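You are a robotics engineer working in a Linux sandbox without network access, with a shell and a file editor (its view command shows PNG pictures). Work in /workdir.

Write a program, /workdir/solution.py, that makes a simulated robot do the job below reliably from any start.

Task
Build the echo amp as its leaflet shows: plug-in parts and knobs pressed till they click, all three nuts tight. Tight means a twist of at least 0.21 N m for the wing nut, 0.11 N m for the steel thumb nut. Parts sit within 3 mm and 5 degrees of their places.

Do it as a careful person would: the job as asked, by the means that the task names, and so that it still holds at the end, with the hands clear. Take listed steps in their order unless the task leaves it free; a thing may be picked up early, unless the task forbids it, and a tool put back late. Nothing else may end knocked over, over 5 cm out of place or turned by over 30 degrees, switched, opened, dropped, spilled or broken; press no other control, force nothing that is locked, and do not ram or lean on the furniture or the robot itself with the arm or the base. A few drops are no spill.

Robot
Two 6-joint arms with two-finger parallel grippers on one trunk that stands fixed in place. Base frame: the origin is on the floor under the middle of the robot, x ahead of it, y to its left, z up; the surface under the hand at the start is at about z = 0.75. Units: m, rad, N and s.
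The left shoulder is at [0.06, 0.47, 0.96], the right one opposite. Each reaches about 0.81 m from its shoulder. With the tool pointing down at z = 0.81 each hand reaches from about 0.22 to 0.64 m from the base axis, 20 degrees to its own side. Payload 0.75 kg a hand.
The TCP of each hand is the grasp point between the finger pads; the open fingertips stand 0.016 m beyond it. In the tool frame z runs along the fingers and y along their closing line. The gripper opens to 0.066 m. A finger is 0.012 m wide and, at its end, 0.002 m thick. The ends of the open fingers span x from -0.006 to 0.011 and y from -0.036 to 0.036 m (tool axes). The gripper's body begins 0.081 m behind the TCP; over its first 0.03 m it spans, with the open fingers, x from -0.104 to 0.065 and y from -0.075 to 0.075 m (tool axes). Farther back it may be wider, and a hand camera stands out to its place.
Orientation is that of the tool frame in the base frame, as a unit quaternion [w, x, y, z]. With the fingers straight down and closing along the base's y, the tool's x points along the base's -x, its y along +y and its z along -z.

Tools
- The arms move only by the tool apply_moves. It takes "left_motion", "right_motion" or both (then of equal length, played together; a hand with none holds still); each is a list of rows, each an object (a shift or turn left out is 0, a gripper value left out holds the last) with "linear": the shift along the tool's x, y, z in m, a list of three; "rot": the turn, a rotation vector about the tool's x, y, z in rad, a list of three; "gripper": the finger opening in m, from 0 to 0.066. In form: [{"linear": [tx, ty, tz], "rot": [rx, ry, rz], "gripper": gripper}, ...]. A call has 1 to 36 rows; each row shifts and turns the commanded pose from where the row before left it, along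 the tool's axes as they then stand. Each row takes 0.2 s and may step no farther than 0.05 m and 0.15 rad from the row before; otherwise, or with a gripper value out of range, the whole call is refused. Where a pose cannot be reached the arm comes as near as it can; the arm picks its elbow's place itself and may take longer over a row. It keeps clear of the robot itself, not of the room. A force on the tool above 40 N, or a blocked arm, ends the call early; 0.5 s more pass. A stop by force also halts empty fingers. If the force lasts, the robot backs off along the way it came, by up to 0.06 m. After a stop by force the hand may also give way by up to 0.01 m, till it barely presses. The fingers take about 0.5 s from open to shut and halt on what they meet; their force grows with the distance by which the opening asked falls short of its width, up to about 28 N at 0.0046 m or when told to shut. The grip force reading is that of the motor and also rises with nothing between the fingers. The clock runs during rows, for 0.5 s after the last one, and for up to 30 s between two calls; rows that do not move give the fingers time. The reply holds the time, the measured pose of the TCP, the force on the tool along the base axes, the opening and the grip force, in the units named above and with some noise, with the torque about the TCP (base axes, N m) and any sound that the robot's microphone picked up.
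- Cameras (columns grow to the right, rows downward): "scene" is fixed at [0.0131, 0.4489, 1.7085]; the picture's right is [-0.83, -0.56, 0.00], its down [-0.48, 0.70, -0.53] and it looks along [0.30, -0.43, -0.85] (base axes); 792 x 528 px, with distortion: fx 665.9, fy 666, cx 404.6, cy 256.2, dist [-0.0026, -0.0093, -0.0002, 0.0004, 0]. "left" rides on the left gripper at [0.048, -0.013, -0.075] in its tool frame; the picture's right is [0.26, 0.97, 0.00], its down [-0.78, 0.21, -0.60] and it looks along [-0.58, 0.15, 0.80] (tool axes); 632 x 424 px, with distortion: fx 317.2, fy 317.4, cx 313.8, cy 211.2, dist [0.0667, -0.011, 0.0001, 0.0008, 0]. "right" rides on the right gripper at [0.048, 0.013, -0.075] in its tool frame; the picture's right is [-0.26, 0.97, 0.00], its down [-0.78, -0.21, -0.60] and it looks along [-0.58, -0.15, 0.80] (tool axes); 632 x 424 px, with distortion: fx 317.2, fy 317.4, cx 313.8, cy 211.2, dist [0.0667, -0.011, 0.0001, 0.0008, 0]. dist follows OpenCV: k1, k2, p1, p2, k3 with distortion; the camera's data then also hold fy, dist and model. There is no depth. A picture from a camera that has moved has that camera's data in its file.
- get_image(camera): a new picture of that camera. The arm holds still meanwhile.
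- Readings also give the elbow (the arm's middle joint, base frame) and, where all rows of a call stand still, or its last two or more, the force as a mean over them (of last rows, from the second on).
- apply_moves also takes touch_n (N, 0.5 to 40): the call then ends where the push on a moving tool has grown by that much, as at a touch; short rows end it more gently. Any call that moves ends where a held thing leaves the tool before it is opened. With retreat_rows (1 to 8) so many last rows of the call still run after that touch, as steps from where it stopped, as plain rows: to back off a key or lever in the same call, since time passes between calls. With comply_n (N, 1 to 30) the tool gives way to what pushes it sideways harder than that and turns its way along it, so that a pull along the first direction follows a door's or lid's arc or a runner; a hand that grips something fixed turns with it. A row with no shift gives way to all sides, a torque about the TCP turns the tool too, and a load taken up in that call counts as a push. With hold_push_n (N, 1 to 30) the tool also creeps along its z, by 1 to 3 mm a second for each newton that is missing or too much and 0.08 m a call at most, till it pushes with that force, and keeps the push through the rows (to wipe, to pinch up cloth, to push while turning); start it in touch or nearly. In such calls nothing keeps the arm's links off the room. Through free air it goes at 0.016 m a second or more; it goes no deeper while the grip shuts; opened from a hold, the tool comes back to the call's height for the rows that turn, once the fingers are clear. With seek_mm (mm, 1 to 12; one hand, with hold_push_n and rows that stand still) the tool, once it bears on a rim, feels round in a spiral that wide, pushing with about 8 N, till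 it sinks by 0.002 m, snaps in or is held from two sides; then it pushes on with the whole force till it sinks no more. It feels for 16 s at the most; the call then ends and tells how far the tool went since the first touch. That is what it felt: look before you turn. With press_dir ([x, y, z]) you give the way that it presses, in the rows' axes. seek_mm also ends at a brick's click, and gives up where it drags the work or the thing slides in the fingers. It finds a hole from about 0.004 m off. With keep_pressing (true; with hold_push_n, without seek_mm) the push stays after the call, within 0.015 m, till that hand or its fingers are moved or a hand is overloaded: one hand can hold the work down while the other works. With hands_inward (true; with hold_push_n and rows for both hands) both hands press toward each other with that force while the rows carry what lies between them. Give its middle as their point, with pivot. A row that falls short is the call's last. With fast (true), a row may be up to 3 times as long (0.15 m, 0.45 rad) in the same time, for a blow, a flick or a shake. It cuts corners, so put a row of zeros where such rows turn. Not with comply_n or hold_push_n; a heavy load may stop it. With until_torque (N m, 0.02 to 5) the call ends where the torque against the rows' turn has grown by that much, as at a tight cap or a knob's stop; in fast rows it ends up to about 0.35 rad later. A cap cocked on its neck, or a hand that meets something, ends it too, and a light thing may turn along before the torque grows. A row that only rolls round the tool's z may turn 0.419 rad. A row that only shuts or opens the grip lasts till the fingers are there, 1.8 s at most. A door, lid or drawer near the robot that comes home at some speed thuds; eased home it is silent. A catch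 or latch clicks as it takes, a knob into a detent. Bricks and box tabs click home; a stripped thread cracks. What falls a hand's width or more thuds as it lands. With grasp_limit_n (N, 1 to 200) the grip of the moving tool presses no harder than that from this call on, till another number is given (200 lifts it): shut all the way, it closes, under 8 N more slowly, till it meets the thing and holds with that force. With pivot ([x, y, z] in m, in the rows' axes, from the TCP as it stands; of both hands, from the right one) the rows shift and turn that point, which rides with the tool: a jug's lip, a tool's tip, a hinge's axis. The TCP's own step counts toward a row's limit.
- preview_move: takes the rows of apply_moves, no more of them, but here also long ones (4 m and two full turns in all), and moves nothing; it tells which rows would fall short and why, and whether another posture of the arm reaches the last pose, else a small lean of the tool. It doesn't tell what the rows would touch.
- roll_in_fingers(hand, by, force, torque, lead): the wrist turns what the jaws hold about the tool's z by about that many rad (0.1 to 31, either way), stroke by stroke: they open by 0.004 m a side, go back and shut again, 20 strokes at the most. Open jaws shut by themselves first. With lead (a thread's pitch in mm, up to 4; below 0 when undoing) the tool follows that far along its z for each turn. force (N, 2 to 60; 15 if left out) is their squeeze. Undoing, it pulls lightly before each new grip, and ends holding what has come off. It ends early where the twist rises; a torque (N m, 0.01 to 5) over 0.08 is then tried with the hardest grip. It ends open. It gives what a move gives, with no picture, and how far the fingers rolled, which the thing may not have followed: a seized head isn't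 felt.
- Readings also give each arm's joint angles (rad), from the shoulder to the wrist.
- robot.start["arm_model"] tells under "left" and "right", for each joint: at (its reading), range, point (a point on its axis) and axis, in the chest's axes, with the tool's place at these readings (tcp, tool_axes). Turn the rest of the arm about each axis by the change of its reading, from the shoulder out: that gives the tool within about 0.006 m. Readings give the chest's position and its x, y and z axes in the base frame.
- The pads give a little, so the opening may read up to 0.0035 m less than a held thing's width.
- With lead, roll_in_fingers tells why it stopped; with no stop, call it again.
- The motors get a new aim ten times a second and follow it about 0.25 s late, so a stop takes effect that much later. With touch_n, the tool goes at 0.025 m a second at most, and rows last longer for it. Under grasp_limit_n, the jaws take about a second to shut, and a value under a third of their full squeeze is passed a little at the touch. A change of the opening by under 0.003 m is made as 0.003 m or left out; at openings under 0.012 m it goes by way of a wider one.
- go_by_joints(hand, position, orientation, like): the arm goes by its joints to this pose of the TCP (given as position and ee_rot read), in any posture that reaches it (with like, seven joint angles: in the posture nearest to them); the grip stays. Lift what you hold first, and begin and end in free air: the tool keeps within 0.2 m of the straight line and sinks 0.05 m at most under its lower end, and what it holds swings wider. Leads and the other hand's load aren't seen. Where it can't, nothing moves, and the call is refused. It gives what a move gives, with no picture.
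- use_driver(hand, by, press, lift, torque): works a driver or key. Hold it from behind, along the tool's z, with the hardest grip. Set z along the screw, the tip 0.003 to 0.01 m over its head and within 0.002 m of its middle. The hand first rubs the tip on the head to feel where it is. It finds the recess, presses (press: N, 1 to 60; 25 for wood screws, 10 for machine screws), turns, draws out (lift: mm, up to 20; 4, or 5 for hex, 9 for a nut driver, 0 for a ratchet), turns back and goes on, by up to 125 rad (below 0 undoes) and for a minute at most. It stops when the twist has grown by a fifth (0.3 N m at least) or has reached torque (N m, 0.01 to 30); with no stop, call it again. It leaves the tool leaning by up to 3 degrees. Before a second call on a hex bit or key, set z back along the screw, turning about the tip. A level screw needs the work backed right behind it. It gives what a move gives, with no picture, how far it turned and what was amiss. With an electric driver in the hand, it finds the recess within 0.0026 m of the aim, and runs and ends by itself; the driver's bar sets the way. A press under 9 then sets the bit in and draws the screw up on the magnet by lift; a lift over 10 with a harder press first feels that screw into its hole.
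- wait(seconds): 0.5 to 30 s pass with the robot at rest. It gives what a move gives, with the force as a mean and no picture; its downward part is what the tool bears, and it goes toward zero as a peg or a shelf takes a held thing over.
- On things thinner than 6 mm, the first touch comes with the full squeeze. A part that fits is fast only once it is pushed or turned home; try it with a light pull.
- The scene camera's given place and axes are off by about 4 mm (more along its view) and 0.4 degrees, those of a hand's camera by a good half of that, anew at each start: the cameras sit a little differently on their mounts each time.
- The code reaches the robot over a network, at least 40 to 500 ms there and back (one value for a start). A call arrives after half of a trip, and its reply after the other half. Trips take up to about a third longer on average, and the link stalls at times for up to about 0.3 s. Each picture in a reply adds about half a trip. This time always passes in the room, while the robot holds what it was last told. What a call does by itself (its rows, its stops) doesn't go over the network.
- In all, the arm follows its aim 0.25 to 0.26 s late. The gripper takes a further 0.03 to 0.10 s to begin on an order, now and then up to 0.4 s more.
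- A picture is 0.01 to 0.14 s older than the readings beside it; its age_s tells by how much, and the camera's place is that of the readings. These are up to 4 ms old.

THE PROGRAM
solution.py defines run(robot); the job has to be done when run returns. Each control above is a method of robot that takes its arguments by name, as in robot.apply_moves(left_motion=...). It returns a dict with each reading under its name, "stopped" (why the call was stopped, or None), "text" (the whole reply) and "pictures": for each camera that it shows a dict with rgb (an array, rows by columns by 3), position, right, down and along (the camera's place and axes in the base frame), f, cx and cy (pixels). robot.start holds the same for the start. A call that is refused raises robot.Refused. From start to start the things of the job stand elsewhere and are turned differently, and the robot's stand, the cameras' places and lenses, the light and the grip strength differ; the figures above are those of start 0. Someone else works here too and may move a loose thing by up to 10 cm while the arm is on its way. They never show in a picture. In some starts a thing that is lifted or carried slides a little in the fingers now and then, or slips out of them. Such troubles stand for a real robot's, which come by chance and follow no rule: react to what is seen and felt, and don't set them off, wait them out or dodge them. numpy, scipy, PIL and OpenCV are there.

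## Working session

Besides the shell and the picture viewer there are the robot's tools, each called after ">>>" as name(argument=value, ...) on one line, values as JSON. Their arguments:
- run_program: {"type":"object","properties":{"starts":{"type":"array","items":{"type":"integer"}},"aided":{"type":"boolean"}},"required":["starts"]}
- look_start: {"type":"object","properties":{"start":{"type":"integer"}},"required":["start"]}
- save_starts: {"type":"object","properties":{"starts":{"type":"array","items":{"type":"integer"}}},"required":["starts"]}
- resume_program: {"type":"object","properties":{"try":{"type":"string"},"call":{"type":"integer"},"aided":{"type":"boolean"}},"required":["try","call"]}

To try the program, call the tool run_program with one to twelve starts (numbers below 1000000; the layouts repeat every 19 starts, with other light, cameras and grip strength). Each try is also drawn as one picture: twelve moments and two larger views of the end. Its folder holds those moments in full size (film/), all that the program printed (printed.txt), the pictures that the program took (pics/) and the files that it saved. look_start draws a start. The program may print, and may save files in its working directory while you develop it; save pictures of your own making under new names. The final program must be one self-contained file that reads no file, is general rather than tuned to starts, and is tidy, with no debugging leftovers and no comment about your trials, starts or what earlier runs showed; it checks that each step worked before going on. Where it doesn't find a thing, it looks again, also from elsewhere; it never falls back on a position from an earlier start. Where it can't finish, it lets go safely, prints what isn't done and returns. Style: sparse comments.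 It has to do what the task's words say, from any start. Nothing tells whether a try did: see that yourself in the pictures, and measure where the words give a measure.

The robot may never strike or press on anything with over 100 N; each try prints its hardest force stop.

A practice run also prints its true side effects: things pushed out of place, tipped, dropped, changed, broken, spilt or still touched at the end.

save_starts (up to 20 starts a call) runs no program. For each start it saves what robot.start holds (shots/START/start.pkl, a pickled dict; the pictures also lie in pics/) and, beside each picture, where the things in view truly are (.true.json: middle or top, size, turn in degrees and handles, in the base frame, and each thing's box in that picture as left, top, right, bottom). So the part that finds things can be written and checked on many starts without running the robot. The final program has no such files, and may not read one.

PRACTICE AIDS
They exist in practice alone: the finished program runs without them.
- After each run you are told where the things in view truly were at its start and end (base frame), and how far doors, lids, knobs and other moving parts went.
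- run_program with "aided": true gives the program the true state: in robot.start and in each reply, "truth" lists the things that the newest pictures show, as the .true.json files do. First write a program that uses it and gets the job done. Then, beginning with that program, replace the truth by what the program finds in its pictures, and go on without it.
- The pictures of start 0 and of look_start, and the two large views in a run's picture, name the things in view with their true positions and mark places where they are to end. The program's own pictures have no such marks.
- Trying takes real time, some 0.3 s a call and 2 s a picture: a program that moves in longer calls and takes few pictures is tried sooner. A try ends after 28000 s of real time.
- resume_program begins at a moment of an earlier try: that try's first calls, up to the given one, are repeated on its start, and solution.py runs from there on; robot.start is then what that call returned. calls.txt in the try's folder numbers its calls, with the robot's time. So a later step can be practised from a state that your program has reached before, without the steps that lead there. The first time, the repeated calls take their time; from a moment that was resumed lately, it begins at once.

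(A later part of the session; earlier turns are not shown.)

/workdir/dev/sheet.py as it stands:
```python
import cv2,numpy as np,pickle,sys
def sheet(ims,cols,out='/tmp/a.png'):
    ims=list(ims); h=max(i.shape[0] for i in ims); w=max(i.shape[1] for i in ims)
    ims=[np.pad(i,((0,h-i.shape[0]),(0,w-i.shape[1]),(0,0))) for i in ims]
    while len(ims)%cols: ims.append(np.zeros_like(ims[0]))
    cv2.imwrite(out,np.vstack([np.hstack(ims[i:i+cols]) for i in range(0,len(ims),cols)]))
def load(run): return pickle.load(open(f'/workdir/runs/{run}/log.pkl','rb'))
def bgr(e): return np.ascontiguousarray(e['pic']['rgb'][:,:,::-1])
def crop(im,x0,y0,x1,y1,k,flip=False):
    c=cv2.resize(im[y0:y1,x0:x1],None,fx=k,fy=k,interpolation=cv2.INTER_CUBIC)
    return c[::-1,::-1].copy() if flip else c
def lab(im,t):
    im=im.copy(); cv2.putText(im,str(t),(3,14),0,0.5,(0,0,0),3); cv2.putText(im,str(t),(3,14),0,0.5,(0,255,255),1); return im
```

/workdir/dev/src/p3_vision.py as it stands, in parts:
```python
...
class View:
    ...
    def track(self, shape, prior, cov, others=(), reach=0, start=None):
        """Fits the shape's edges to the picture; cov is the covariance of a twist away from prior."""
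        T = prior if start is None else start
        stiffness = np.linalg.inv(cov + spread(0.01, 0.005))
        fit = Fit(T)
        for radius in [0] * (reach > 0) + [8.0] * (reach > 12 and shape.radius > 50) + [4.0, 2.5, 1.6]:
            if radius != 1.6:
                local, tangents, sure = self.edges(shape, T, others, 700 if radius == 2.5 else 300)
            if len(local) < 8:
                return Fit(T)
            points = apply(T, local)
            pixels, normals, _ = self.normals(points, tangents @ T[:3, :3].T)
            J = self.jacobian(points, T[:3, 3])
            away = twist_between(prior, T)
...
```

```bash
cd /workdir/dev; cat src/p7_find.py; cat t10.py; cat sv.py; cat build.py
```

```text
# ---------------------------------------------------------------- finding things

PACE = 2.0
PLAN = np.stack(np.meshgrid(np.arange(240, 800, PACE), np.arange(-800, 700, PACE), indexing="ij"), -1)


class Scan:
    """A view that is searched for things not yet known. It leaves out what known bodies cover."""

    def __init__(self, view, bodies):
        self.view, self.shades, self.bodies = view, shade(view.image), []
        self.open = 1 - cv2.dilate(view.cover([]), np.ones((9, 9))).astype(np.float32)
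        self.leave_out(bodies)
        spots = np.concatenate([PLAN, 0 * PLAN[..., :1] + TABLE_Z + 2], -1)
        local = apply(inverse(view.camera), spots)
        pixels, way = view.lens.project(local), spots - view.camera[:3, 3]
        seen = (local[..., Z] > 30) & view.lens.inside(pixels) & (norm(way[..., :2]) < -1.5 * way[..., Z])
        self.pixels = np.where(seen[..., None], pixels, -9).astype(np.float32)

    def leave_out(self, bodies):
        self.bodies += bodies
        self.open *= 1 - cv2.dilate(self.view.cover(bodies), np.ones((5, 5)))

    def plan(self):
        """The picture laid over the table's plan: which cells it shows, and their shades."""
        shown = sample(self.open, self.pixels) > 0.99
        return shown, sample(self.shades, self.pixels)[shown]

    def window(self, shape, T, widen):
        """A coarse grid of pixels round a body, with their shades and whether they are open."""
        middle = apply(inverse(self.view.camera), apply(T, shape.middle))
        pace = max(1.0, shape.radius * self.view.lens.focal[0] / middle[Z] / 18)
        half = int(widen * shape.radius * self.view.lens.focal[0] / middle[Z] / pace) + 4
        pixels = pixel_grid(*(u + pace * np.arange(-half, half + 1) for u in self.view.lens.project(middle)))
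        return pixels, sample(self.shades, pixels), sample(self.open, pixels)

    def stencil(self, shape, T, rays):
        """The body's colours in a window, its silhouette and a band round that."""
        _, index, colours = self.view.render(rays.reshape(-1, 3), [(shape, T)])
        inside = np.float32(index >= 0).reshape(rays.shape[:2])
        band = cv2.dilate(inside, np.ones((7, 7))) - cv2.dilate(inside, np.ones((3, 3)))
        return colours.reshape(*inside.shape, 4), inside, band

    def slide(self, shape, poses):
        """Shifts each pose along the table to where its silhouette fits best. Returns merits and poses."""
        pixels, shades, shown = self.window(shape, poses[0], 1.9)
        edge = len(pixels) // 5
        rays = self.view.rays(pixels[edge:-edge, edge:-edge])
        strange = strangeness(shades) * shown
        own = np.float32(strange * likeness(shades, shape.colour))
        found = []
        for T in poses:
            colours, inside, band = self.stencil(shape, T, rays)
            weight = np.float32(inside * (0.25 + likeness(shade(colours), shape.colour)))
            merits = [cv2.matchTemplate(a, b, cv2.TM_CCORR) for a, b in
                      ((own, weight), (shown, weight), (0.35 * strange + 0.65 * own, band), (shown, band))]
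            merits = merits[0] / (0.7 * merits[1] + 0.3 * weight.sum() + 1) - merits[2] / (merits[3] + 0.2 * band.sum() + 1)
            row, column = np.array(np.unravel_index(merits.argmax(), merits.shape)) - edge + len(pixels) // 2
            middle = apply(T, shape.middle)
            found.append((merits.max(), shifted(T, self.view.on_level(pixels[row, column], middle[Z]) - middle)))
        return found

    def judge(self, shape, T):
        """How well the body explains its pixels, and how much of it is in sight."""
        pixels, shades, shown = self.window(shape, T, 1.05)
        colours, inside, band = self.stencil(shape, T, self.view.rays(pixels))
        strange = strangeness(shades)
        agreement = np.where(colours[..., 3] > 0, 0.3 + 0.7 * strange, strange) * likeness(shades, colours)
        clutter = strange * (0.35 + 0.65 * likeness(shades, shape.colour))
        merit = np.average(agreement, weights=inside * shown + 1e-6) - np.average(clutter, weights=band * shown + 1e-6)
        return merit, (inside * shown).sum() / (inside.sum() + 1)

    def sharpness(self, shape, T):
        """How good a look this view gives of the body."""
        middle = apply(T, shape.middle)
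        if not self.view.shows(middle):
            return 0.0
        way = self.view.camera[:3, 3] - middle
        return self.judge(shape, T)[1] ** 3 * unit(way)[Z] ** 2 / norm(way)


def seeds(scans, shape, allowed, count):
    """Points of the table where a patch of the body's colour and size shows."""
    own, strange, weight = np.zeros((3, *PLAN.shape[:2]), np.float32)
    for scan in scans:
        shown, shades = scan.plan()
        odd = strangeness(shades)
        weight[shown] += 1
        strange[shown] += odd
        own[shown] += odd * likeness(shades, shape.colour)
    size = 0.3 * np.sqrt(np.sort(shape.high - shape.low)[1:].prod()) / PACE

    def mean(values, sigma):
        return cv2.GaussianBlur(values, (0, 0), sigma) / (cv2.GaussianBlur(weight, (0, 0), sigma) + 0.2)

    merit = allowed * (mean(own, size) - mean(0.3 * strange + 0.7 * own, 2.2 * size))
    points = []
    while len(points) < count and merit.max() > 0.02:
        points.append(np.r_[PLAN[np.unravel_index(merit.argmax(), merit.shape)], TABLE_Z])
        merit[norm(PLAN - points[-1][:2]) < 0.8 * shape.radius + 5] = 0
    return points


def examine(scans, kind, T, cov):
    """Fits a guess to the best views. Returns its merit and its pose."""
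    scans = sorted(((scan.sharpness(kind.shape, T), k) for k, scan in enumerate(scans)), reverse=True)[:4], scans
    scans = [scans[1][k] for sharpness, k in scans[0] if sharpness > 0.15 * scans[0][0][0]]
    for scan in scans:
        fit = scan.view.track(kind.shape, T, cov, scan.bodies, 6)
        if fit.share > 0.5:
            T, cov = fit.T, np.linalg.inv(np.linalg.inv(cov) + 0.1 * fit.info)
    merits = []
    for scan in scans:
        fit = scan.view.track(kind.shape, T, spread(1.5, 0.7), scan.bodies)
        merits.append((scan.judge(kind.shape, fit.T)[0], fit.share))
    examine.last = np.round(np.mean(merits, 0), 2) if merits else 0, len(merits)
    return np.sum(merits) / (len(merits) + 0.2), T


def find(scans, kind, rests, allowed, count, cov):
    """The best candidates for a kind of part, as merit and pose."""
    shape, found = kind.shape, []
    for point in seeds(scans, shape, allowed, count):
        poses = shifted(rests, point)
        scan = max(scans, key=lambda scan: scan.sharpness(shape, poses[0]))
        if scan.sharpness(shape, poses[0]):
            guesses = sorted(scan.slide(shape, poses), key=lambda guess: -guess[0])
            guesses = [T for merit, T in guesses[:4 if len(kind.turns) == 1 else 2] if merit > 0.12]
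            found += sorted(((*examine(scans, kind, T, cov), examine.last) for T in guesses), key=lambda guess: -guess[0])[:1]
    return sorted(found, key=lambda guess: -guess[0])


from sv import *
import sys
def replay(n):
    start,log=load(n)
    class R: pass
    R.start=start;b=Bench(R);truth={}
    for e in log:
        for t in e['truth']: truth[(t['name'],tuple(np.round(t['centre'],2)))]=t
    return b,start,log,list(truth.values())
def recall(b,e):
    arm=b.arms[e['hand']=='right'];arm.take_in(e['reply']);arm.moved_to(camera_pose(e['pic'])@inverse(arm.mount));return arm,b.view(arm,e['pic'])
if __name__=='__main__':
  for n in sys.argv[1:]:
    b,start,log,truth=replay(n)
    for a in b.arms: b.measure_fingers(a,start['pictures'][a.name])
    for i in (0,14):
        arm,v=recall(b,log[i]);t0=time.time()
        sc=Scan(v,[]);allowed=PLAN[...,0]<640
        for k in (CHASSIS,HOOD):
            f=find([sc],k,k.poses,allowed,3,spread((15,15,12),(4,4,6)));T=truth_pose([t for t in truth if kind_of(t['name']) is k][0])
            print(n,i,k.name,[(round(m,2),l[0],(P[:3,3]-T[:3,3]).round(),round(wrap(yaw_of(P)-yaw_of(T))/DEG)) for m,P,l in f[:2]],round(time.time()-t0,1))
from devkit import *
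from sheet import sheet,lab
def load(n):
    start,log=pickle.load(open(sorted(glob.glob(f'/workdir/runs/*_start{n}/survey.pkl'))[-1],'rb'))
    for p in list(start['pictures'].values())+[e['pic'] for e in log]: p['rgb']=cv2.imdecode(p['rgb'],1)
    return start,log
if __name__=='__main__':
    import sys
    start,log=load(sys.argv[1])
    sheet([lab(cv2.resize(e['pic']['rgb'][:,:,::-1],None,fx=.45,fy=.45,interpolation=cv2.INTER_AREA),i) for i,e in enumerate(log)],6)
    seen={}
    for e in log:
        for t in e['truth']: seen[(t['name'],tuple(t['centre']))]=t
    for t in seen.values():
        if not kind_of(t['name']): print({k:v for k,v in t.items() if k!='box'})
import sys,glob
src=''.join(open(f).read() for f in sorted(glob.glob('/workdir/dev/src/p*.py')))
open('/workdir/dev/core.py','w').write(src)
if len(sys.argv)>1:
    src='import sys\nsys.path.insert(0,"/workdir/dev")\nfrom devkit import *\n'+open('/workdir/dev/'+sys.argv[1]).read()
open('/workdir/solution.py','w').write(src.rstrip()+'\n')
```

```bash
cd /workdir/dev; cat src/p8_work.py
```

```text
# ---------------------------------------------------------------- handling things

LYING = np.diag(np.r_[1, 1, 0.3, 0.6 * DEG, 0.6 * DEG, 3 * DEG] ** 2)
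SLIDE = spread(0.5, 0.7)
SLIPPED = spread((3, 3, 3), (5, 5, 3))
NUDGED = spread((4, 4, 0.3), (0.5, 0.5, 6))
SET_DOWN = spread((1.5, 1.5, 0.3), (0.4, 0.4, 3))
SEATED = spread((0.6, 0.6, 0.2), (0.25, 0.25, 1))
REGRASP = 3.0
IN_HAND = spread((1.5, 0.6, 1.0), (1, 2, 1.5))
FINGERS = {side: finger_shape(side, 0) for side in (-1, 1)}
FINGER_COVERS = {side: finger_shape(side, 1.0) for side in (-1, 1)}


class Thing(Frame):
    def __init__(self, kalman, kind, T, cov):
        super().__init__(kalman, None, T, cov)
        self.kind, self.shape, self.name, self.mounted = kind, kind.shape, kind.name, kind is CHASSIS

    @property
    def middle(self):
        return apply(self.T, self.shape.middle)


class Site:
    """Where a part belongs: on which base, how high above its seat it enters, and which points must line up."""

    def __init__(self, kind, base, place, entry, keys=((0, 0, 0),), play=0.6, clicks=False, torque=0.0):
        self.kind, self.base, self.local, self.entry = kind, base, pose(place), entry
        self.keys, self.play, self.clicks, self.torque = np.array(keys, float), play, clicks, torque

    @property
    def T(self):
        return self.base.T @ self.local

    def miss(self, thing):
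        """How far the thing's key points are off sideways, and how high above the seat."""
        off = apply(inverse(self.T) @ thing.T, self.keys) - self.keys
        return norm(off[:, :2]).max(), off[:, Z].mean()


class Bench:
    """The table with its things, and the arms' skills on it."""

    def __init__(self, robot):
        self.robot, self.kalman, self.things = robot, Filter(), []
        self.arms = [Arm(robot, self.kalman, name) for name in HANDS]
        self.ground = np.zeros(Room.SIZE, np.float32)
        Room.stamp(self.ground, np.array([(x, y, TABLE_Z) for x in (220, 950) for y in (-900, 800)]))

    def other(self, arm):
        return self.arms[arm is self.arms[0]]

    def add(self, kind, T, cov):
        self.things.append(Thing(self.kalman, kind, T, cov))
        return self.things[-1]

    def all_of(self, kind):
        return [thing for thing in self.things if thing.kind is kind]

    def marks(self):
        """The big parts of the amp, by which the hand finds its bearings."""
        return [thing for thing in self.things if thing.kind in (CHASSIS, MAIN, TONE, HOOD) and thing.mounted]

    def room(self, without=()):
        return Room(self.ground, [(t.shape, t.T) for t in self.things if t not in without and t.parent not in self.arms])

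    def view(self, arm, picture=None):
        picture = picture or arm.picture()
        tool = inverse(arm.camera.local)
        own = [(FINGER_COVERS[side], tool @ pose((0, side * arm.gap / 2, 0))) for side in (-1, 1)]
        view = View(picture, arm.camera.T, own, arm.gain)
        arm.gain = view.gain
        return view

    def fit(self, view, H, shape, T, others, doubt=0):
        cov = self.kalman.doubt(H) + doubt
        J = view.jacobian(apply(T, shape.middle)[None], T[:3, 3])[0]
        reach = min(3 * np.sqrt(np.linalg.eigvalsh(J @ cov @ J.T).max()), 45)
        return view.track(shape, T, cov, others, reach if reach > 4 else 0)

    def accept(self, view, arm, H, T, fit, floor):
        soften = np.linalg.inv(np.eye(6) + fit.info @ floor)
        self.kalman.update(H, soften @ fit.info, soften @ (fit.info @ twist_between(T, fit.T) + fit.pull))
        view.camera = arm.camera.T

    def measure(self, view, arm, thing, doubt=None):
        """Fits a known thing to the picture and, if it matches, learns from that. With doubt, it may have shifted."""
        if not view.shows(thing.middle, thing.shape.radius):
            return False
        T, others = thing.T, [(t.shape, t.T) for t in self.things if t is not thing]
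        H = thing.against(arm.camera)
        thing.fit = fit = self.fit(view, H, thing.shape, T, others)
        if doubt is not None and fit.share < 0.9:
            wider = self.fit(view, H, thing.shape, T, others, doubt)
            if wider.share > max(fit.share + 0.08, 0.55):
                thing.loosen(doubt)
                thing.fit = fit = wider
        if fit.share < (0.4 if thing is arm.held else 0.55) or fit.count < 15:
            return False
        size, ray = thing.shape.radius, thing.middle - view.camera[:3, 3]
        floor = spread(0.12, 0.15 / size / DEG)
        floor[:3, :3] += np.outer(ray, ray) * (0.2 / size) ** 2
        self.accept(view, arm, H, T, fit, floor)
        return True

    def measure_fingers(self, arm, picture=None):
        view = self.view(arm, picture)
        view.own = []
        for side in (-1, 1):
            T = arm.T @ pose((0, side * arm.gap / 2, 0))
            H = arm.against(arm.camera, T[:3, 3])
            fit = self.fit(view, H, FINGERS[side], T, [])
            if fit.share > 0.6:
                self.accept(view, arm, H, T, fit, spread(0.3, 0.3))

    def look(self, arm, *things, doubt=None):
        """Measures these things in a new picture. Tells whether the last one, which may have shifted, was seen."""
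        view = self.view(arm)
        for thing in things[:-1]:
            self.measure(view, arm, thing)
        return self.measure(view, arm, things[-1], doubt)

    def travel(self, arm, goal, opening=None):
        if not self.other(arm).parked:
            self.park(self.other(arm))
        arm.parked = False
        self.steer(arm, goal, opening)

    def park(self, arm):
        side = np.sign(arm.shoulder[Y])
        self.steer(arm, pose((330, side * 480, 980), about(Z, -side * 0.3) @ DOWN))
        arm.parked = True

    def steer(self, arm, goal, opening=None):
        cargo = np.zeros((0, 3))
        if arm.held:
            points = arm.held.shape.edges[:, :3]
            cargo = apply(arm.held.local, points[::len(points) // 150 + 1])
        path = route(self.room(), arm, goal, max(arm.gap, opening or 0), cargo)
        motions = np.diff([arm.exact_joints()] + path, axis=0)
        path = [q + trail(motion) for q, motion in zip(path, motions) if np.abs(motion).max() > 0.004]
        if path and arm.follow(path + [path[-1]])["stopped"]:
            raise Failed("the arm was stopped on its way")
        if opening is not None and abs(opening - arm.opening) > 0.5:
            arm.grip(opening)
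        arm.lead = np.zeros(6)

    def settle(self, arm, goal, sideways, upward):
        for _ in range(5):
            arm.land(goal)
            miss = apply(arm.T, PINCH) - apply(goal, PINCH)
            if norm(miss[:2]) < sideways and abs(miss[Z]) < upward:
                break

    def take(self, arm, thing, grip, width):
        def goal():
            return thing.T @ grip

        def check():
            if not self.look(arm, thing, doubt=NUDGED):
                raise Failed(f"the {thing.name} is not where it was")

        self.travel(arm, raised(goal(), 42), self.room([thing]).opening(goal(), width))
        check()
        arm.land(raised(goal(), 14))
        check()
        self.settle(arm, goal(), 1.0, 0.8)
        off = twist_between(np.eye(4), inverse(arm.T) @ goal())
        arm.grip(0)
        if not max(width - 4.5, 0.6 * width) < arm.gap < width + 2:
            raise Failed(f"the grip missed the {thing.name}")
        thing.reset(arm, nudged(np.eye(4), off * (1, 0, 1, 0, 1, 0)) @ inverse(grip), IN_HAND)
        arm.held, arm.load, arm.width = thing, thing.kind.weight, width

    def check_grip(self, arm, *marks):
        """Measures how the held thing lies in the fingers."""
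        thing = arm.held
        thing.loosen(SLIDE)
        if arm.gap < 0.5 * arm.width or not self.look(arm, *marks, thing, doubt=SLIPPED):
            raise Failed(f"the {thing.name} is not in the fingers as it was")

    def let_go(self, arm, parent):
        thing, arm.held, arm.load = arm.held, None, 0.0
        thing.attach(parent)
        arm.grip(self.room([thing]).opening(arm.T, arm.width))
        arm.rise(35)

    def set_down(self, arm, T):
        thing = arm.held

        def goal(height):
            return raised(T @ inverse(thing.local), height)

        self.travel(arm, goal(25))
        self.check_grip(arm)
        arm.land(goal(4))
        arm.sink(thing.place[Z] - T[Z, 3] + 1)
        self.let_go(arm, None)
        thing.reset(None, T, SET_DOWN)
        if not self.look(arm, thing, doubt=NUDGED):
            raise Failed(f"the {thing.name} did not stay as it was set down")

    def drag(self, arm, goal):
        """Pulls what the hand grips along the table till the tool is at the goal."""
        lead = np.zeros(6)
        for _ in range(20):
            way = twist_between(arm.T, goal)
            if norm(way[:2]) < 5:
                break
            q = arm.joints(nudged(arm.T, way * min(1, 20 / norm(way[:2]))))
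            arm.go(q + lead)
            lead = np.clip(lead + 0.6 * (q - arm.exact_joints()), -0.1, 0.1)
        arm.go(arm.exact_joints())

    def spots(self, room, thing, goal):
        """Free places to set a thing down, for either arm and between the two, and how cramped they are."""
        grid = np.array([(x, y, TABLE_Z) for x in range(270, 640, 10) for y in range(-600, 610, 10)])
        free = room.free_radius(grid) - norm(thing.shape.high[:2])
        far = np.array([norm(grid[:, :2] - arm.shoulder[:2]) for arm in self.arms])
        detour = norm(grid - thing.place) + norm(grid - goal)
        merits = [np.minimum(free, 90) - 0.5 * np.maximum(np.abs(d - 420) - 50, 0) - 0.05 * detour for d in far]
        merits += [np.minimum(free, 40) - 0.5 * np.maximum(far[k], 650) - np.maximum(far[1 - k], 560) for k in (0, 1)]
        merits += [np.minimum(free, 55) - np.maximum(far.max(0), 570)]
        chosen, left = [], free > 18
        for merit in merits + merits:
            if left.any():
                chosen.append(np.where(left, merit, -np.inf).argmax())
                left &= norm(grid - grid[chosen[-1]]) > 25
        return grid[chosen], np.maximum(50 - free[chosen], 0) / 20

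    def costs(self, room, kind, poses, lean_cost):
        """Grasp costs by pose, arm, grip and symmetric turn of the part."""
        tools = np.reshape(poses, (-1, 1, 1, 4, 4)) @ kind.turns @ kind.grips[:, None]
        return np.stack([grasp_costs(room, arm, tools, kind.widths[:, None], lean_cost) for arm in self.arms], 1)

    def plan(self, thing, site):
        """The arm and grip to take a thing with, and where to set it down if it cannot go straight to its site."""
        kind, room = thing.kind, self.room([thing])
        here = self.costs(room, kind, thing.T, 0.3)[0]
        direct = onward = self.costs(room, kind, site.T, 1e3 if site.torque else 1.0)[0].min(-1)
        if (here.min(-1) + direct).min() > REGRASP:
            yaws = spin(np.arange(24) * np.pi / 12)
            rests = np.concatenate([yaws[:24 // len(kind.turns)]] + [yaws @ rest for rest in kind.rests[1:]])
            spots, cramped = self.spots(room, thing, site.T[:3, 3])
            poses = shifted(rests, spots[:, None]).reshape(-1, 4, 4)
            there = self.costs(room, kind, poses, 0.3) + np.repeat(cramped / 2, len(rests))[:, None, None, None]
            for _ in range(4):
                through = there + REGRASP + (there.min(-1) + onward).min((1, 2))[:, None, None, None]
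                onward = np.minimum(direct, through.min((0, 3), initial=np.inf))
        total = here + onward[..., None]
        a, g, turn_index = np.unravel_index(total.argmin(), total.shape)
        if total.min() > 100:
            raise Failed(f"no way to bring the {thing.name} to its place")
        stop = None
        if direct[a, g] > onward[a, g]:
            k, other_turn = np.unravel_index(through[:, a, g].argmin(), through[:, a, g].shape)
            stop = poses[k] @ kind.turns[other_turn]
        return self.arms[a], g, kind.turns[turn_index], stop

    def fetch(self, thing, site):
        """Gets the thing into a hand that can bring it to its site. Returns that arm."""
        for _ in range(7):
            arm, g, turned, stop = self.plan(thing, site)
            thing.local = thing.local @ turned
            self.take(arm, thing, thing.kind.grips[g], thing.kind.widths[g])
            arm.rise(20)
            self.check_grip(arm)
            if stop is None:
                return arm
            self.set_down(arm, stop)
        raise Failed(f"the {thing.name} could not be regrasped")

    def enter(self, arm, site):
        """Lines the held part up over its site and lowers it in, feeling around if it does not go."""
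        thing, marks = arm.held, self.marks()
        tools = site.T @ site.kind.turns @ inverse(thing.local)
        awkward = grasp_costs(self.room(), arm, tools, arm.width, 1.0)
        roll = joints_for(shifted(tools, -arm.shoulder))[0][:, 5]
        site.local = site.local @ site.kind.turns[(np.minimum(awkward, 50) + 0.1 * np.abs(roll + 1.5 * (site.torque > 0))).argmin()]

        def goal(height, side=(0, 0)):
            return shifted(site.T @ inverse(thing.local), (*side, site.entry + height))

        self.travel(arm, goal(60 if thing.kind is HOOD else 25))
        self.check_grip(arm, *marks)
        for attempt in range(9):
            side = 0.45 * np.sqrt(max(attempt - 1, 0)) * about(Z, 2.4 * attempt)[:2, X]
            for landing in range(5):
                arm.land(goal(3, side))
                if not landing:
                    self.check_grip(arm, *marks)
                off = apply(thing.T, site.keys) - apply(goal(3, side) @ thing.local, site.keys)
                if norm(off[:, :2]).max() < site.play * (1 + landing / 5):
                    break
            before = site.miss(thing)
            arm.sink(site.miss(thing)[1] - site.entry + 4.5)
            print("   enter", attempt, landing, np.round(before, 2), np.round(site.miss(thing), 2))
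            if site.miss(thing)[1] < site.entry - 2.2:
                return
        raise Failed(f"the {thing.name} does not go in")

    def press(self, arm, point, forces):
        """Bears down harder and harder till a click is heard or something gives."""
        q, level = arm.aim, arm.place[Z]
        for force in forces:
            if "snap" in arm.heard or arm.place[Z] < level - 2.5:
                break
            stopped = arm.go(q + arm.lean_on(-force * UP, point))["stopped"]
            print("   press", force, arm.force, arm.place.round(1), arm.heard)
            if stopped:
                return
        arm.go(q)

    def push_home(self, arm, thing):
        """Presses on the top of a part that stands in its socket, with the fingertips."""
        kind, top = thing.kind, thing.shape.high[Z] * UP
        grips = (kind.turns[:, None] @ kind.grips[kind.widths == kind.widths.max()]).reshape(-1, 4, 4)
        grips = shifted(grips, top - (grips @ (PINCH[X], 0, 16, 1))[:, :3])
        costs = grasp_costs(self.room([thing]), arm, thing.T @ grips, -3, 2.0) + 0.01 * norm((thing.T @ grips - arm.T)[:, :3, Y])
        grip = grips[costs.argmin()]
        self.travel(arm, raised(thing.T @ grip, 25), 0 if kind.widths.max() < 22 else 12)
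        self.settle(arm, raised(thing.T @ grip, 4), 1.2, 2)
        arm.sink(4.5)
        self.press(arm, apply(thing.T, top), (10, 14, 18, 21, 24, 27))
        arm.rise(30)

    def screw(self, arm, site):
        """Turns a nut home in strokes. A wing nut is tight at its torque, a round one once the fingers have slipped on it."""
        nut, winged = arm.held, arm.held.kind is WING
        arm.sink(site.miss(nut)[1] - 4)
        height, free, firm = 5.0, [], 0
        for stroke in range(28):
            start, idle = arm.aim, np.mean(free) if free else 0.1
            torques = arm.twist(idle, 1.45 * site.torque if winged else np.inf, np.inf if winged else 0.055)
            free += list(torques + idle) if stroke in (1, 2, 3) else []
            firm += stroke > 3 and (torques[-1] > 1.45 * site.torque if winged else torques[-3:].mean() > 0.055)
            seated = site.local @ pose((0, 0, max(height - 0.45, 0)), about(Z, yaw_of(inverse(site.T) @ nut.T)))
            nut.reset(site.base, seated, spread((0.5, 0.5, 0.6), (0.3, 0.3, 15 if winged else 1)))
            arm.held = None
            arm.grip(42 if winged else 26)
            self.look(arm, *self.marks(), nut)
            arm.go(start)
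            self.look(arm, *self.marks(), nut)
            height = site.miss(nut)[1]
            print("   stroke", stroke, np.round(site.miss(nut), 1), round(idle, 3), (torques * 100).round(), firm)
            if firm >= (2 if winged else 3) and height < 1.2:
                return
            heading = yaw_of(arm.T) + (wrap(yaw_of(nut.T) - yaw_of(arm.T), np.pi) if winged else 0)
            R = about(Z, heading + np.pi) @ DOWN
            goal = pose(nut.place + (TIP + (4.5 if winged else 3.8) - height) * UP - 2.5 * R[:, X], R)
            self.settle(arm, goal, 1.0, 0.7)
            arm.grip(0)
            nut.attach(arm)
        raise Failed(f"the {nut.name} does not tighten")

    def mount(self, thing, site):
        arm = self.fetch(thing, site)
        arm.heard = ""
        self.enter(arm, site)
        if site.torque:
            self.screw(arm, site)
            arm.rise(35)
        else:
            arm.sink(site.miss(thing)[1] + 0.5)
            if site.clicks:
                self.press(arm, thing.place, (7, 10, 13, 16))
            else:
                arm.go(arm.aim + arm.lean_on(-3 * UP, thing.place))
            print("   seat", np.round(site.miss(thing), 2))
            self.let_go(arm, site.base)
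            thing.reset(site.base, site.local @ spin(yaw_of(inverse(site.T) @ thing.T)), SEATED)
            self.look(arm, *self.marks(), thing, doubt=SLIPPED)
        thing.mounted = True
        if site.clicks and "snap" not in arm.heard:
            self.push_home(arm, thing)
        print("   left", np.round(site.miss(thing), 2))
```

```bash
cd /workdir/dev; cat devkit.py show.py e15.py e6.py
```

```text
import pickle,os,json,time,glob,io
import core
from core import *
np.set_printoptions(precision=2,suppress=True,linewidth=170)
KINDS={k.name:k for k in vars(core).values() if isinstance(k,Kind)}
ALIAS={'amplifier chassis':'chassis','amplifier hood':'hood','steel thumb nut':'thumb nut','flat fuse':'fuse','blue player module':'blue module','red radio module':'red module'}
def kind_of(n):
    n=ALIAS.get(n,n)
    return KINDS.get(n) or (KNOB if 'knob' in n else None)
def truth_pose(t):
    k=kind_of(t['name']);R=about(Z,t['yaw']*DEG)
    if t['tilt']>45: R=R@about(X,np.pi/2)
    return pose(np.array(t['centre'])*1000-R@k.shape.middle,R)
def from_truth(b,truth):
    for t in truth:
        k=kind_of(t['name'])
        if k is None: print('unknown',t['name']);continue
        T=truth_pose(t)
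        if abs(T[2,3]-750)<2.5 and t['tilt']<45 or k is CHASSIS: T[2,3]=750
        b.add(k,T,np.diag(np.r_[1,1,2 if k is CHASSIS else .3,.3*DEG,.3*DEG,1*DEG]**2))
NV=[0]
def snap(b,view,arm,tag=''):
    os.makedirs('views',exist_ok=True)
    pickle.dump(dict(tag=tag,hand=arm.name,pic=view.picture,camera=view.camera,tool=arm.T,gap=arm.gap,time=arm.reply['time'],
        things=[(t.name,t.T,getattr(t.parent,'name',None)) for t in b.things]),open(f'views/{NV[0]:03d}.pkl','wb'));NV[0]+=1
_vi=View.__init__
def vi(self,picture,*a,**k): _vi(self,picture,*a,**k);self.picture=picture
View.__init__=vi
def look(self,arm,*things,doubt=None):
    view=self.view(arm);txt=''
    for t in things:
        before=inverse(arm.camera.T)@t.T;t.fit=None
        ok=self.measure(view,arm,t,doubt if t is things[-1] else None)
        d=twist_between(arm.camera.T@before,t.T)
        if t.fit: txt+=f"|{t.name[:5]}{'' if ok else ' NO'} {t.fit.share:.2f}/{t.fit.count} {norm(d[:3]):.1f}mm {norm(d[3:])/DEG:.1f}"
    print(f'  v{NV[0]} {arm.name[0]}'+txt);snap(self,view,arm)
    return ok
Bench.look=look
class P(pickle.Pickler):
    def persistent_id(s,o):
        if o is s.robot: return 'robot'
        if isinstance(o,Kind): return 'K'+o.name
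        if isinstance(o,Shape):
            for k in KINDS.values():
                if k.shape is o: return 'S'+k.name
class U(pickle.Unpickler):
    def persistent_load(s,p): return s.robot if p=='robot' else KINDS[p[1:]] if p[0]=='K' else KINDS[p[1:]].shape
def save(b,name):
    for t in b.things: t.fit=None
    with open(name+'.state','wb') as f: p=P(f);p.robot=b.robot;p.dump(b)
    print('SAVED',name,'call',b.robot.calls,'t',max(a.reply['time'] for a in b.arms))
def restore(robot,path):
    with open(path,'rb') as f: u=U(f);u.robot=robot;return u.load()
class Counting:
    def __init__(s,robot,calls=0): s._r=robot;s.calls=calls;s.start=robot.start;s.Refused=robot.Refused;s.verbose=False;s.truth=None
    def __getattr__(s,n):
        f=getattr(s._r,n)
        def g(**k):
            s.calls+=1
            try: r=f(**k)
            except s.Refused as e: print('    REFUSED',s.calls,n,e,np.round(k.get('like',0),2));raise
            if r.get('truth'): s.truth=r['truth']
            extra=[l for l in r['text'].split('\n') if l and not l.startswith(('time','left_','right_','chest','truth','stops so far','stopped in','left joints allow','right joints allow'))] if n!='get_image' else []
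            if r.get('stopped') or extra: print(f'    #{s.calls} {n} t={r.get("time")} stop={r.get("stopped")}',extra)
            return r
        return g
def st(arm,goal=None,tag=''):
    s=f'  {tag} t={arm.reply["time"]} p={arm.place.round(1)} gap={arm.gap:.1f} gf={arm.reply[arm.name+"_gripper_force"]} F={arm.force} tq={arm.reply[arm.name+"_torque"]} lag={((arm.aim-arm.exact_joints())*1e3).round(0)}'
    if goal is not None: e=twist_between(goal,arm.T);s+=f' err={e[:3].round(1)} {(e[3:]/DEG).round(1)}'
    print(s)
def best_grasp(b,thing,goals=(),arms=None,only=None):
    k=thing.kind;room=b.room([thing]);out=[]
    for arm in arms or b.arms:
        for g,(G,w) in enumerate(zip(k.grips,k.widths)):
            if only and not only(g): continue
            c=grasp_costs(room,arm,thing.T@k.turns@G,w,.3);tot=c.min();pl=None
            for T in goals:
                d=grasp_costs(room,arm,T@k.turns@G,w,1.);tot+=d.min();pl=d.argmin()
            out.append((tot,arm,k.turns[c.argmin()]@G,w,pl))
    return min(out,key=lambda o:o[0])

_call=Arm.call
def call(self,control,**k):
    r=_call(self,control,**k)
    with open('joints.log','ab') as f: pickle.dump(dict(hand=self.name,control=control,aim=self.aim.copy(),q=self.exact_joints(),F=self.force,tq=np.array(r[self.name+'_torque']),stop=r['stopped'],t=r['time'],T=self.T,held=getattr(self.held,'name',None),gap=self.gap),f)
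    return r
Arm.call=call
def resume(robot,run,name,calls):
    robot=Counting(robot,calls);b=restore(robot,glob.glob(f'/workdir/runs/{run:03d}_*/{name}.state')[0])
    if not b.all_of(LEAFLET): b.ground=np.minimum(b.ground,750);b.add(LEAFLET,pose((587,-30,750)),spread(3,1))
    for a in b.arms: a.__dict__.setdefault('heard','');a.__dict__.setdefault('parked',False)
    for t in b.things:
        t.__dict__.setdefault('mounted',t.kind is CHASSIS or t.parent is not None)
    return robot,b
def one(b,k,i=0): return b.all_of(k)[i]
def rel(thing,site,tag=''):
    L=inverse(site)@thing.T;print(f'  {tag} rel {L[:3,3].round(2)} rot {(turn_vector(L[:3,:3])/DEG).round(1)}')
def fetch(b,thing,site,arms=None,only=None):
    c,arm,G,w,pl=best_grasp(b,thing,[site],arms,only);print('FETCH',thing.name,round(c,2),arm.name,w,'lean',round(180-tilt_of(thing.T@G)/DEG))
    assert np.isfinite(c)
    if b.other(arm).place[1]*np.sign(b.other(arm).shoulder[1])<400: b.park(b.other(arm))
    b.take(arm,thing,G,w);arm.rise(30);b.look(arm,thing);print('  gap',arm.gap,'in hand',thing.local[:3,3],'vs',inverse(G)[:3,3])
    k=thing.kind;room=b.room([thing])
    S=k.turns[grasp_costs(room,arm,site@k.turns@G,w,1.).argmin()]
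    return arm,S
def setdown(b,arm,T):
    thing=arm.held;goal=lambda h:raised(T@inverse(thing.local),h)
    b.travel(arm,goal(30));arm.land(goal(6));arm.land(goal(-.7),0);rel(thing,T,'down')
    b.let_go(arm,None);thing.reset(None,T,spread((2,2,.5),(.3,.3,4)));b.look(arm,thing);rel(thing,T,'set')
def lower(b,arm,base,local,entry,past=4,tries=4,over=3):
    thing=arm.held;goal=lambda h:raised(base.T@local@inverse(thing.local),h);at=lambda:(inverse(base.T@local)@thing.T)[:3,3]
    b.travel(arm,goal(entry+25));b.look(arm,base,thing)
    for i in range(tries):
        for j in range(4):
            arm.land(goal(entry+over))
            if j==0: b.look(arm,base,thing)
            if norm(at()[:2])<.5: break
        print('  over',j,at(),end='');arm.sink(at()[2]-entry+past);print(' down',at(),'Fz',arm.force[2])
        if at()[2]<entry-past+1.5: return True
        b.look(arm,base,thing);rel(thing,base.T@local,'stuck')
def press(b,arm,site,forces,tag=''):
    q=arm.aim.copy();thing=arm.held;p=thing.place if thing else apply(arm.T,PINCH)
    for f in forces:
        arm.go(q+arm.lean_on(-f*UP,p));print('  F',f,arm.force,end='')
        if thing: rel(thing,site)
        else: print(apply(inverse(site),apply(arm.T,PINCH)))
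    arm.go(q)
def sink_to(b,arm,base,local,h):
    thing=arm.held;arm.sink((inverse(base.T@local)@thing.T)[2,3]-h);rel(thing,base.T@local,f'sunk {h}')
def hold_for(b,t,site,arms=None,only=None):
    arm,S=fetch(b,t,site.T,arms,only);site.local=site.local@S;return arm
def finish(b,arm,site,forces=(),marks=(),slack=4):
    t=arm.held;arm.sink(site.miss(t)[1]+1);rel(t,site.T,'sunk');press(b,arm,site.T,forces)
    b.let_go(arm,site.base,slack);t.loosen(spread(.7,1));b.look(arm,site.base,*marks,t);rel(t,site.T,'left')
class Dummy:
    calls=0;Refused=Exception
def offline(run,name): return restore(Dummy(),glob.glob(f'/workdir/runs/{run:03d}_*/{name}.state')[0])
def why(b,thing,T,arms=None):
    k=thing.kind;room=b.room([thing])
    for arm in arms or b.arms:
        for g,(G,w) in enumerate(zip(k.grips,k.widths)):
            P=T@k.turns@G;c=grasp_costs(room,arm,P,w,1.);sp=arm.spare_reach(P);i=np.argmax(sp) if np.isinf(c.min()) else c.argmin();p=P[i:i+1];o=opening_for(w,3)
            if sp[i]>0: print(arm.name[0],g,w,'lean',round(180-tilt_of(p[0])/DEG),'cost',c.min().round(1),'spare',sp[i].round(),'body/tip/shank',(room.above(p,BODY_POINTS,7)-7).round(1),*[room.above(p,np.r_[x+(0,o/2,0),(x+(0,o/2,0))*(1,-1,1)],m).round(1) for x,m in((TIP_POINTS,1),(SHANK_POINTS,3))])
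def true_rel(b,arm,base,site,tag=''):
    v=b.view(arm);out=''
    others=lambda t:[(o.shape,o.T) for o in b.things if o is not t and o is not arm.held]
    f=v.track(base.shape,base.T,spread(3,1.5),others(base)+([(arm.held.shape,arm.held.T)] if arm.held else []),15);D=base.T@inverse(f.T)
    if arm.held:
        g=v.track(arm.held.shape,arm.held.T,spread(2,3),others(base)+[(base.shape,f.T)],12);L=inverse(site)@D@g.T
        out=f'part {L[:3,3].round(1)} {(turn_vector(L[:3,:3])/DEG).round(1)} ({g.share:.2f})'
    print(f'   v{NV[0]}',tag,'pinch read',apply(inverse(site)@arm.T,PINCH).round(1),'seen',apply(inverse(site)@D@arm.T,PINCH).round(1),f'({f.share:.2f})',out,'F',arm.force);snap(b,v,arm)
def wall(b,x): Room.stamp(b.ground,np.array([(xx,y,1500) for xx in (x,950) for y in (-900,800)]))

_plan=Bench.plan
def plan(self,thing,site):
    t0=time.time();arm,g,tu,stop=r=_plan(self,thing,site);G=thing.T@tu@thing.kind.grips[g]
    print('PLAN',thing.name,arm.name,'grip',g,thing.kind.widths[g],'tilt',round(180-tilt_of(G)/DEG),'at',thing.place.round(),'stop',None if stop is None else (stop[:3,3].round(),round(tilt_of(stop)/DEG)),f'{time.time()-t0:.1f}s');return r
Bench.plan=plan
import sys;sys.path.insert(0,'/workdir/dev')
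from devkit import *
from sheet import sheet,lab
def run_dir(n): return sorted(glob.glob(f'/workdir/runs/{int(n):03d}_*'))[0] if str(n).isdigit() else glob.glob(f'/workdir/runs/{n}*')[0]
def load_view(run,i):
    e=pickle.load(open(f'{run_dir(run)}/views/{i:03d}.pkl','rb'))
    tool=inverse(e['camera'])@e['tool']
    v=View(e['pic'],e['camera'],[(FINGER_COVERS[s],tool@pose((0,s*e['gap']/2,0))) for s in(-1,1)])
    return e,v
def overlay(e,v,k=1.,box=None,dots=True):
    im=cv2.resize(np.clip(v.image,0,255).astype(np.uint8)[:,:,::-1],None,fx=k,fy=k,interpolation=cv2.INTER_CUBIC).copy()
    bodies=[(KINDS[n].shape,T) for n,T,_ in e['things']]
    if dots:
        for i,(s,T) in enumerate(bodies):
            if not v.shows(apply(T,s.middle),s.radius): continue
            l,t,sure=v.edges(s,T,bodies[:i]+bodies[i+1:],3000)
            if len(l):
                for p in v.project(apply(T,l)): cv2.circle(im,tuple(((p+.5)*k-.5).round().astype(int)),1 if k>2.9 else 0,(255,0,255),-1)
        for s in(-1,1):
            for p in v.project(apply(e['tool']@pose((0,s*e['gap']/2,0)),FINGERS[s].edges[:,:3])): cv2.circle(im,tuple(((p+.5)*k-.5).round().astype(int)),0,(255,255,0),-1)
    if box is not None: im=im[int(box[1]*k):int(box[3]*k),int(box[0]*k):int(box[2]*k)]
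    return im[::-1,::-1].copy()
if __name__=='__main__':
    a=sys.argv[1:];run=a[0];mode=a[1];ids=[int(x) for x in a[2:]]
    k,box,cols={'f':(.78,None,3),'F':(1.18,None,2),'c':(2,(190,30,440,250),3),'C':(3,(190,30,440,250),2),'s':(1.5,(190,30,440,250),4)}[mode[0]]
    sheet([lab(overlay(*load_view(run,i),k,box,'n' not in mode),i) for i in ids],cols)
SURVEY=[(320,120,1090,0,8)]+[(270,y,960,0,0) for y in (20,190,360,520)]+[(400,y,950,0,12) for y in (450,250,70)]+[(480,y,970,yaw,18) for y,yaw in ((130,90),(250,90),(370,90),(400,-90),(280,-90),(160,-90))]
def run(robot):
    robot=Counting(robot);b=Bench(robot);log=[]
    Room.stamp(b.ground,np.array([(x,y,845) for x in (220,950) for y in (-900,800)]));wall(b,560)
    strip=lambda r:{k:v for k,v in r.items() if k not in('pictures','text')}
    def pack(p): return dict(p,rgb=cv2.imencode('.png',p['rgb'])[1])
    for arm in b.arms:
        s=np.sign(arm.shoulder[1])
        for x,y,z,yaw,lean in SURVEY:
            T=pose((x,s*y,z),about(Y,-lean*DEG)@about(Z,s*yaw*DEG)@DOWN)
            if not b.other(arm).parked: b.park(b.other(arm))
            arm.parked=False;arm.follow([arm.joints(T)]*2,66)
            p=arm.picture();log.append(dict(hand=arm.name,reply=strip(arm.reply),pic=pack(p),truth=robot.truth))
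    start=dict(robot.start);start['pictures']={k:pack(p) for k,p in start['pictures'].items()}
    pickle.dump((start,log),open('survey.pkl','wb'))
def run(robot):
    robot=Counting(robot);b=Bench(robot);L,R=b.arms
    from_truth(b,json.load(open('/workdir/shots/0/pics/000_scene.true.json'))['things'])
    b.add(RACK,pose((297,-250,750),about(Z,-18*DEG)),spread((3,3,.3),(.3,.3,2)))
    for p in((598,216),(512,354),(512,403),(329,246)): b.add(KNOB,pose((*p,750)),spread((4,4,.3),(.3,.3,2)))
    for a in b.arms: b.measure_fingers(a,robot.start['pictures'][a.name])
    ch=b.all_of(CHASSIS)[0];big=lambda:[t for k in(CHASSIS,HOOD,MAIN,TONE,DISC) for t in b.all_of(k)]
    b.park(R)
    for a,views in((L,[((330,40,930),-30,30),((400,120,900),-90,20),((330,200,900),20,15)]),(R,[((330,-80,930),30,20),((400,-160,900),90,20),((360,-250,900),-20,15)])):
        for (p,yaw,g) in views:
            b.travel(a,pose(p,about(Z,yaw*DEG)@DOWN),g)
            b.look(a,*big());b.measure_fingers(a)
        if a is L: b.park(L)
    print(ch.place)
    T=pose((310,320,750));arm,S=fetch(b,one(b,DISC),T,[L]);setdown(b,arm,T@S);b.park(L)
    shift=np.array([-112,15,0])
    c,arm,G,w,_=best_grasp(b,ch,[shifted(ch.T,shift)],[R])
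    b.take(arm,ch,G,w);goal=shifted(arm.T,shift);n=robot.calls;b.drag(arm,goal);st(arm,goal,robot.calls-n)
    b.let_go(arm,None,8)
    T=ch.T;ch.reset(None,pose((T[0,3],T[1,3],750),about(Z,yaw_of(T))),np.diag(np.r_[2,2,1.5,.1*DEG,.1*DEG,2*DEG]**2));b.look(arm,ch);print(ch.place)
    save(b,'dragged')
    for k,z,entry,past in((RING,7,42,8),(DISC,33,16,4)):
        t=one(b,k);local=pose((*POST,z))
        arm,S=fetch(b,t,ch.T@local);lower(b,arm,ch,local@S,entry,past);sink_to(b,arm,ch,local@S,-1);press(b,arm,ch.T@local,[3])
        b.let_go(arm,ch);t.loosen(spread(1,1));b.look(arm,ch,t);rel(t,ch.T@local@S,'left')
        save(b,k.name.split()[-1])
    t=one(b,WING);local=pose((*POST,41.7))
    arm,S=fetch(b,t,ch.T@local);lower(b,arm,ch,local@S,7.3,3,2)
    save(b,'wing_on')
```

```bash
cd /workdir/dev; python3 - <<'E'
import re
s=open('src/p3_vision.py').read()
s=s.replace("for radius in [0] * (reach > 0) + [8.0] * (reach > 12 and shape.radius > 50) + [4.0, 2.5, 1.6]:","for radius in ([0] if reach else []) + ([8.0] if reach > 12 and shape.radius > 50 else []) + [4.0, 2.5, 1.6]:")
open('src/p3_vision.py','w').write(s)
E
python3 build.py; time python3 t10.py 20 21 22 26 33 35 37
```

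```text
20 0 chassis [(np.float64(1.37), array([0.84, 0.8 ]), array([ 1., 10.,  3.]), 1), (np.float64(0.68), array([0.65, 0.17]), array([  7., 558.,   3.]), 94)] 0.7
20 0 hood [(np.float64(1.3), array([0.57, 0.98]), array([ 0., 10.,  3.]), 1), (np.float64(1.3), array([0.57, 0.98]), array([ 0., 10.,  3.]), 1)] 1.1
20 14 chassis [(np.float64(1.39), array([0.82, 0.84]), array([-3., 17.,  7.]), 4)] 0.3
20 14 hood [] 0.4
21 0 chassis [(np.float64(1.28), array([0.79, 0.75]), array([21., 26.,  5.]), -1)] 0.3
21 0 hood [(np.float64(0.96), array([0.49, 0.66]), array([56., 58.,  3.]), -4), (np.float64(0.88), array([0.42, 0.64]), array([58., 69., -1.]), -5)] 0.7
21 14 chassis [(np.float64(1.36), array([0.79, 0.83]), array([ 12., -17.,   3.]), -1)] 0.3
21 14 hood [] 0.4
22 0 chassis [(np.float64(1.26), array([0.72, 0.78]), array([-11., -21.,   2.]), -1), (np.float64(0.51), array([0.33, 0.27]), array([-99., 515.,   3.]), 90)] 0.8
22 0 hood [(np.float64(1.14), array([0.54, 0.83]), array([ -8., -21., -12.]), -1), (np.float64(1.14), array([0.54, 0.83]), array([ -8., -21., -12.]), -1)] 1.2
22 14 chassis [(np.float64(1.24), array([0.68, 0.81]), array([-10.,  11.,   5.]), -1), (np.float64(0.0), 0, array([-215., -183.,    3.]), 60)] 0.4
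22 14 hood [] 0.5
26 0 chassis [(np.float64(1.08), array([0.73, 0.57]), array([ -6., -17.,   6.]), 3), (np.float64(0.66), array([0.49, 0.3 ]), array([-58., 516.,   3.]), 97)] 0.5
26 0 hood [(np.float64(1.29), array([0.58, 0.97]), array([ 12., -22.,  -6.]), -4)] 0.7
26 14 chassis [(np.float64(1.18), array([0.73, 0.68]), array([ -3., -28.,  -2.]), -7)] 0.4
26 14 hood [] 0.5
33 0 chassis [(np.float64(1.29), array([0.86, 0.69]), array([ -8., -14.,  -0.]), -6), (np.float64(0.95), array([0.77, 0.37]), array([ 11., -22.,   3.]), -9)] 0.7
33 0 hood [(np.float64(1.19), array([0.45, 0.98]), array([  2., -19.,  -9.]), -2)] 0.9
33 14 chassis [(np.float64(0.94), array([0.75, 0.37]), array([ 69., -19.,   3.]), -9), (np.float64(0.9), array([0.79, 0.3 ]), array([33., -6.,  3.]), -174)] 0.5
33 14 hood [] 0.6
35 0 chassis [(np.float64(1.25), array([0.68, 0.82]), array([15.,  1.,  5.]), 1), (np.float64(0.47), array([0.39, 0.17]), array([-43., 562.,   3.]), -91)] 0.8
35 0 hood [(np.float64(1.28), array([0.54, 0.99]), array([9., 3., 2.]), 1), (np.float64(1.27), array([0.54, 0.99]), array([9., 3., 2.]), 1)] 1.2
35 14 chassis [(np.float64(1.2), array([0.77, 0.68]), array([-12.,  -6.,  -1.]), 0)] 0.3
35 14 hood [(np.float64(1.23), array([0.5 , 0.98]), array([-16.,  -3., -13.]), 2)] 0.5
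37 0 chassis [(np.float64(1.04), array([0.72, 0.53]), array([ -7., -15.,   8.]), 2), (np.float64(0.68), array([0.6 , 0.21]), array([ 91., 498.,   3.]), 89)] 0.5
37 0 hood [(np.float64(1.22), array([0.5 , 0.97]), array([-5., -9., -7.]), 0), (np.float64(1.22), array([0.5 , 0.97]), array([-5., -9., -7.]), 0)] 0.9
37 14 chassis [(np.float64(0.95), array([0.67, 0.46]), array([ 10., -37.,   3.]), -1)] 0.4
37 14 hood [] 0.5
real	0m12.052s
user	0m11.727s
sys	0m0.215s
```

```bash
cd /workdir/dev; python3 sv.py 20
```

```text
(no output)
```

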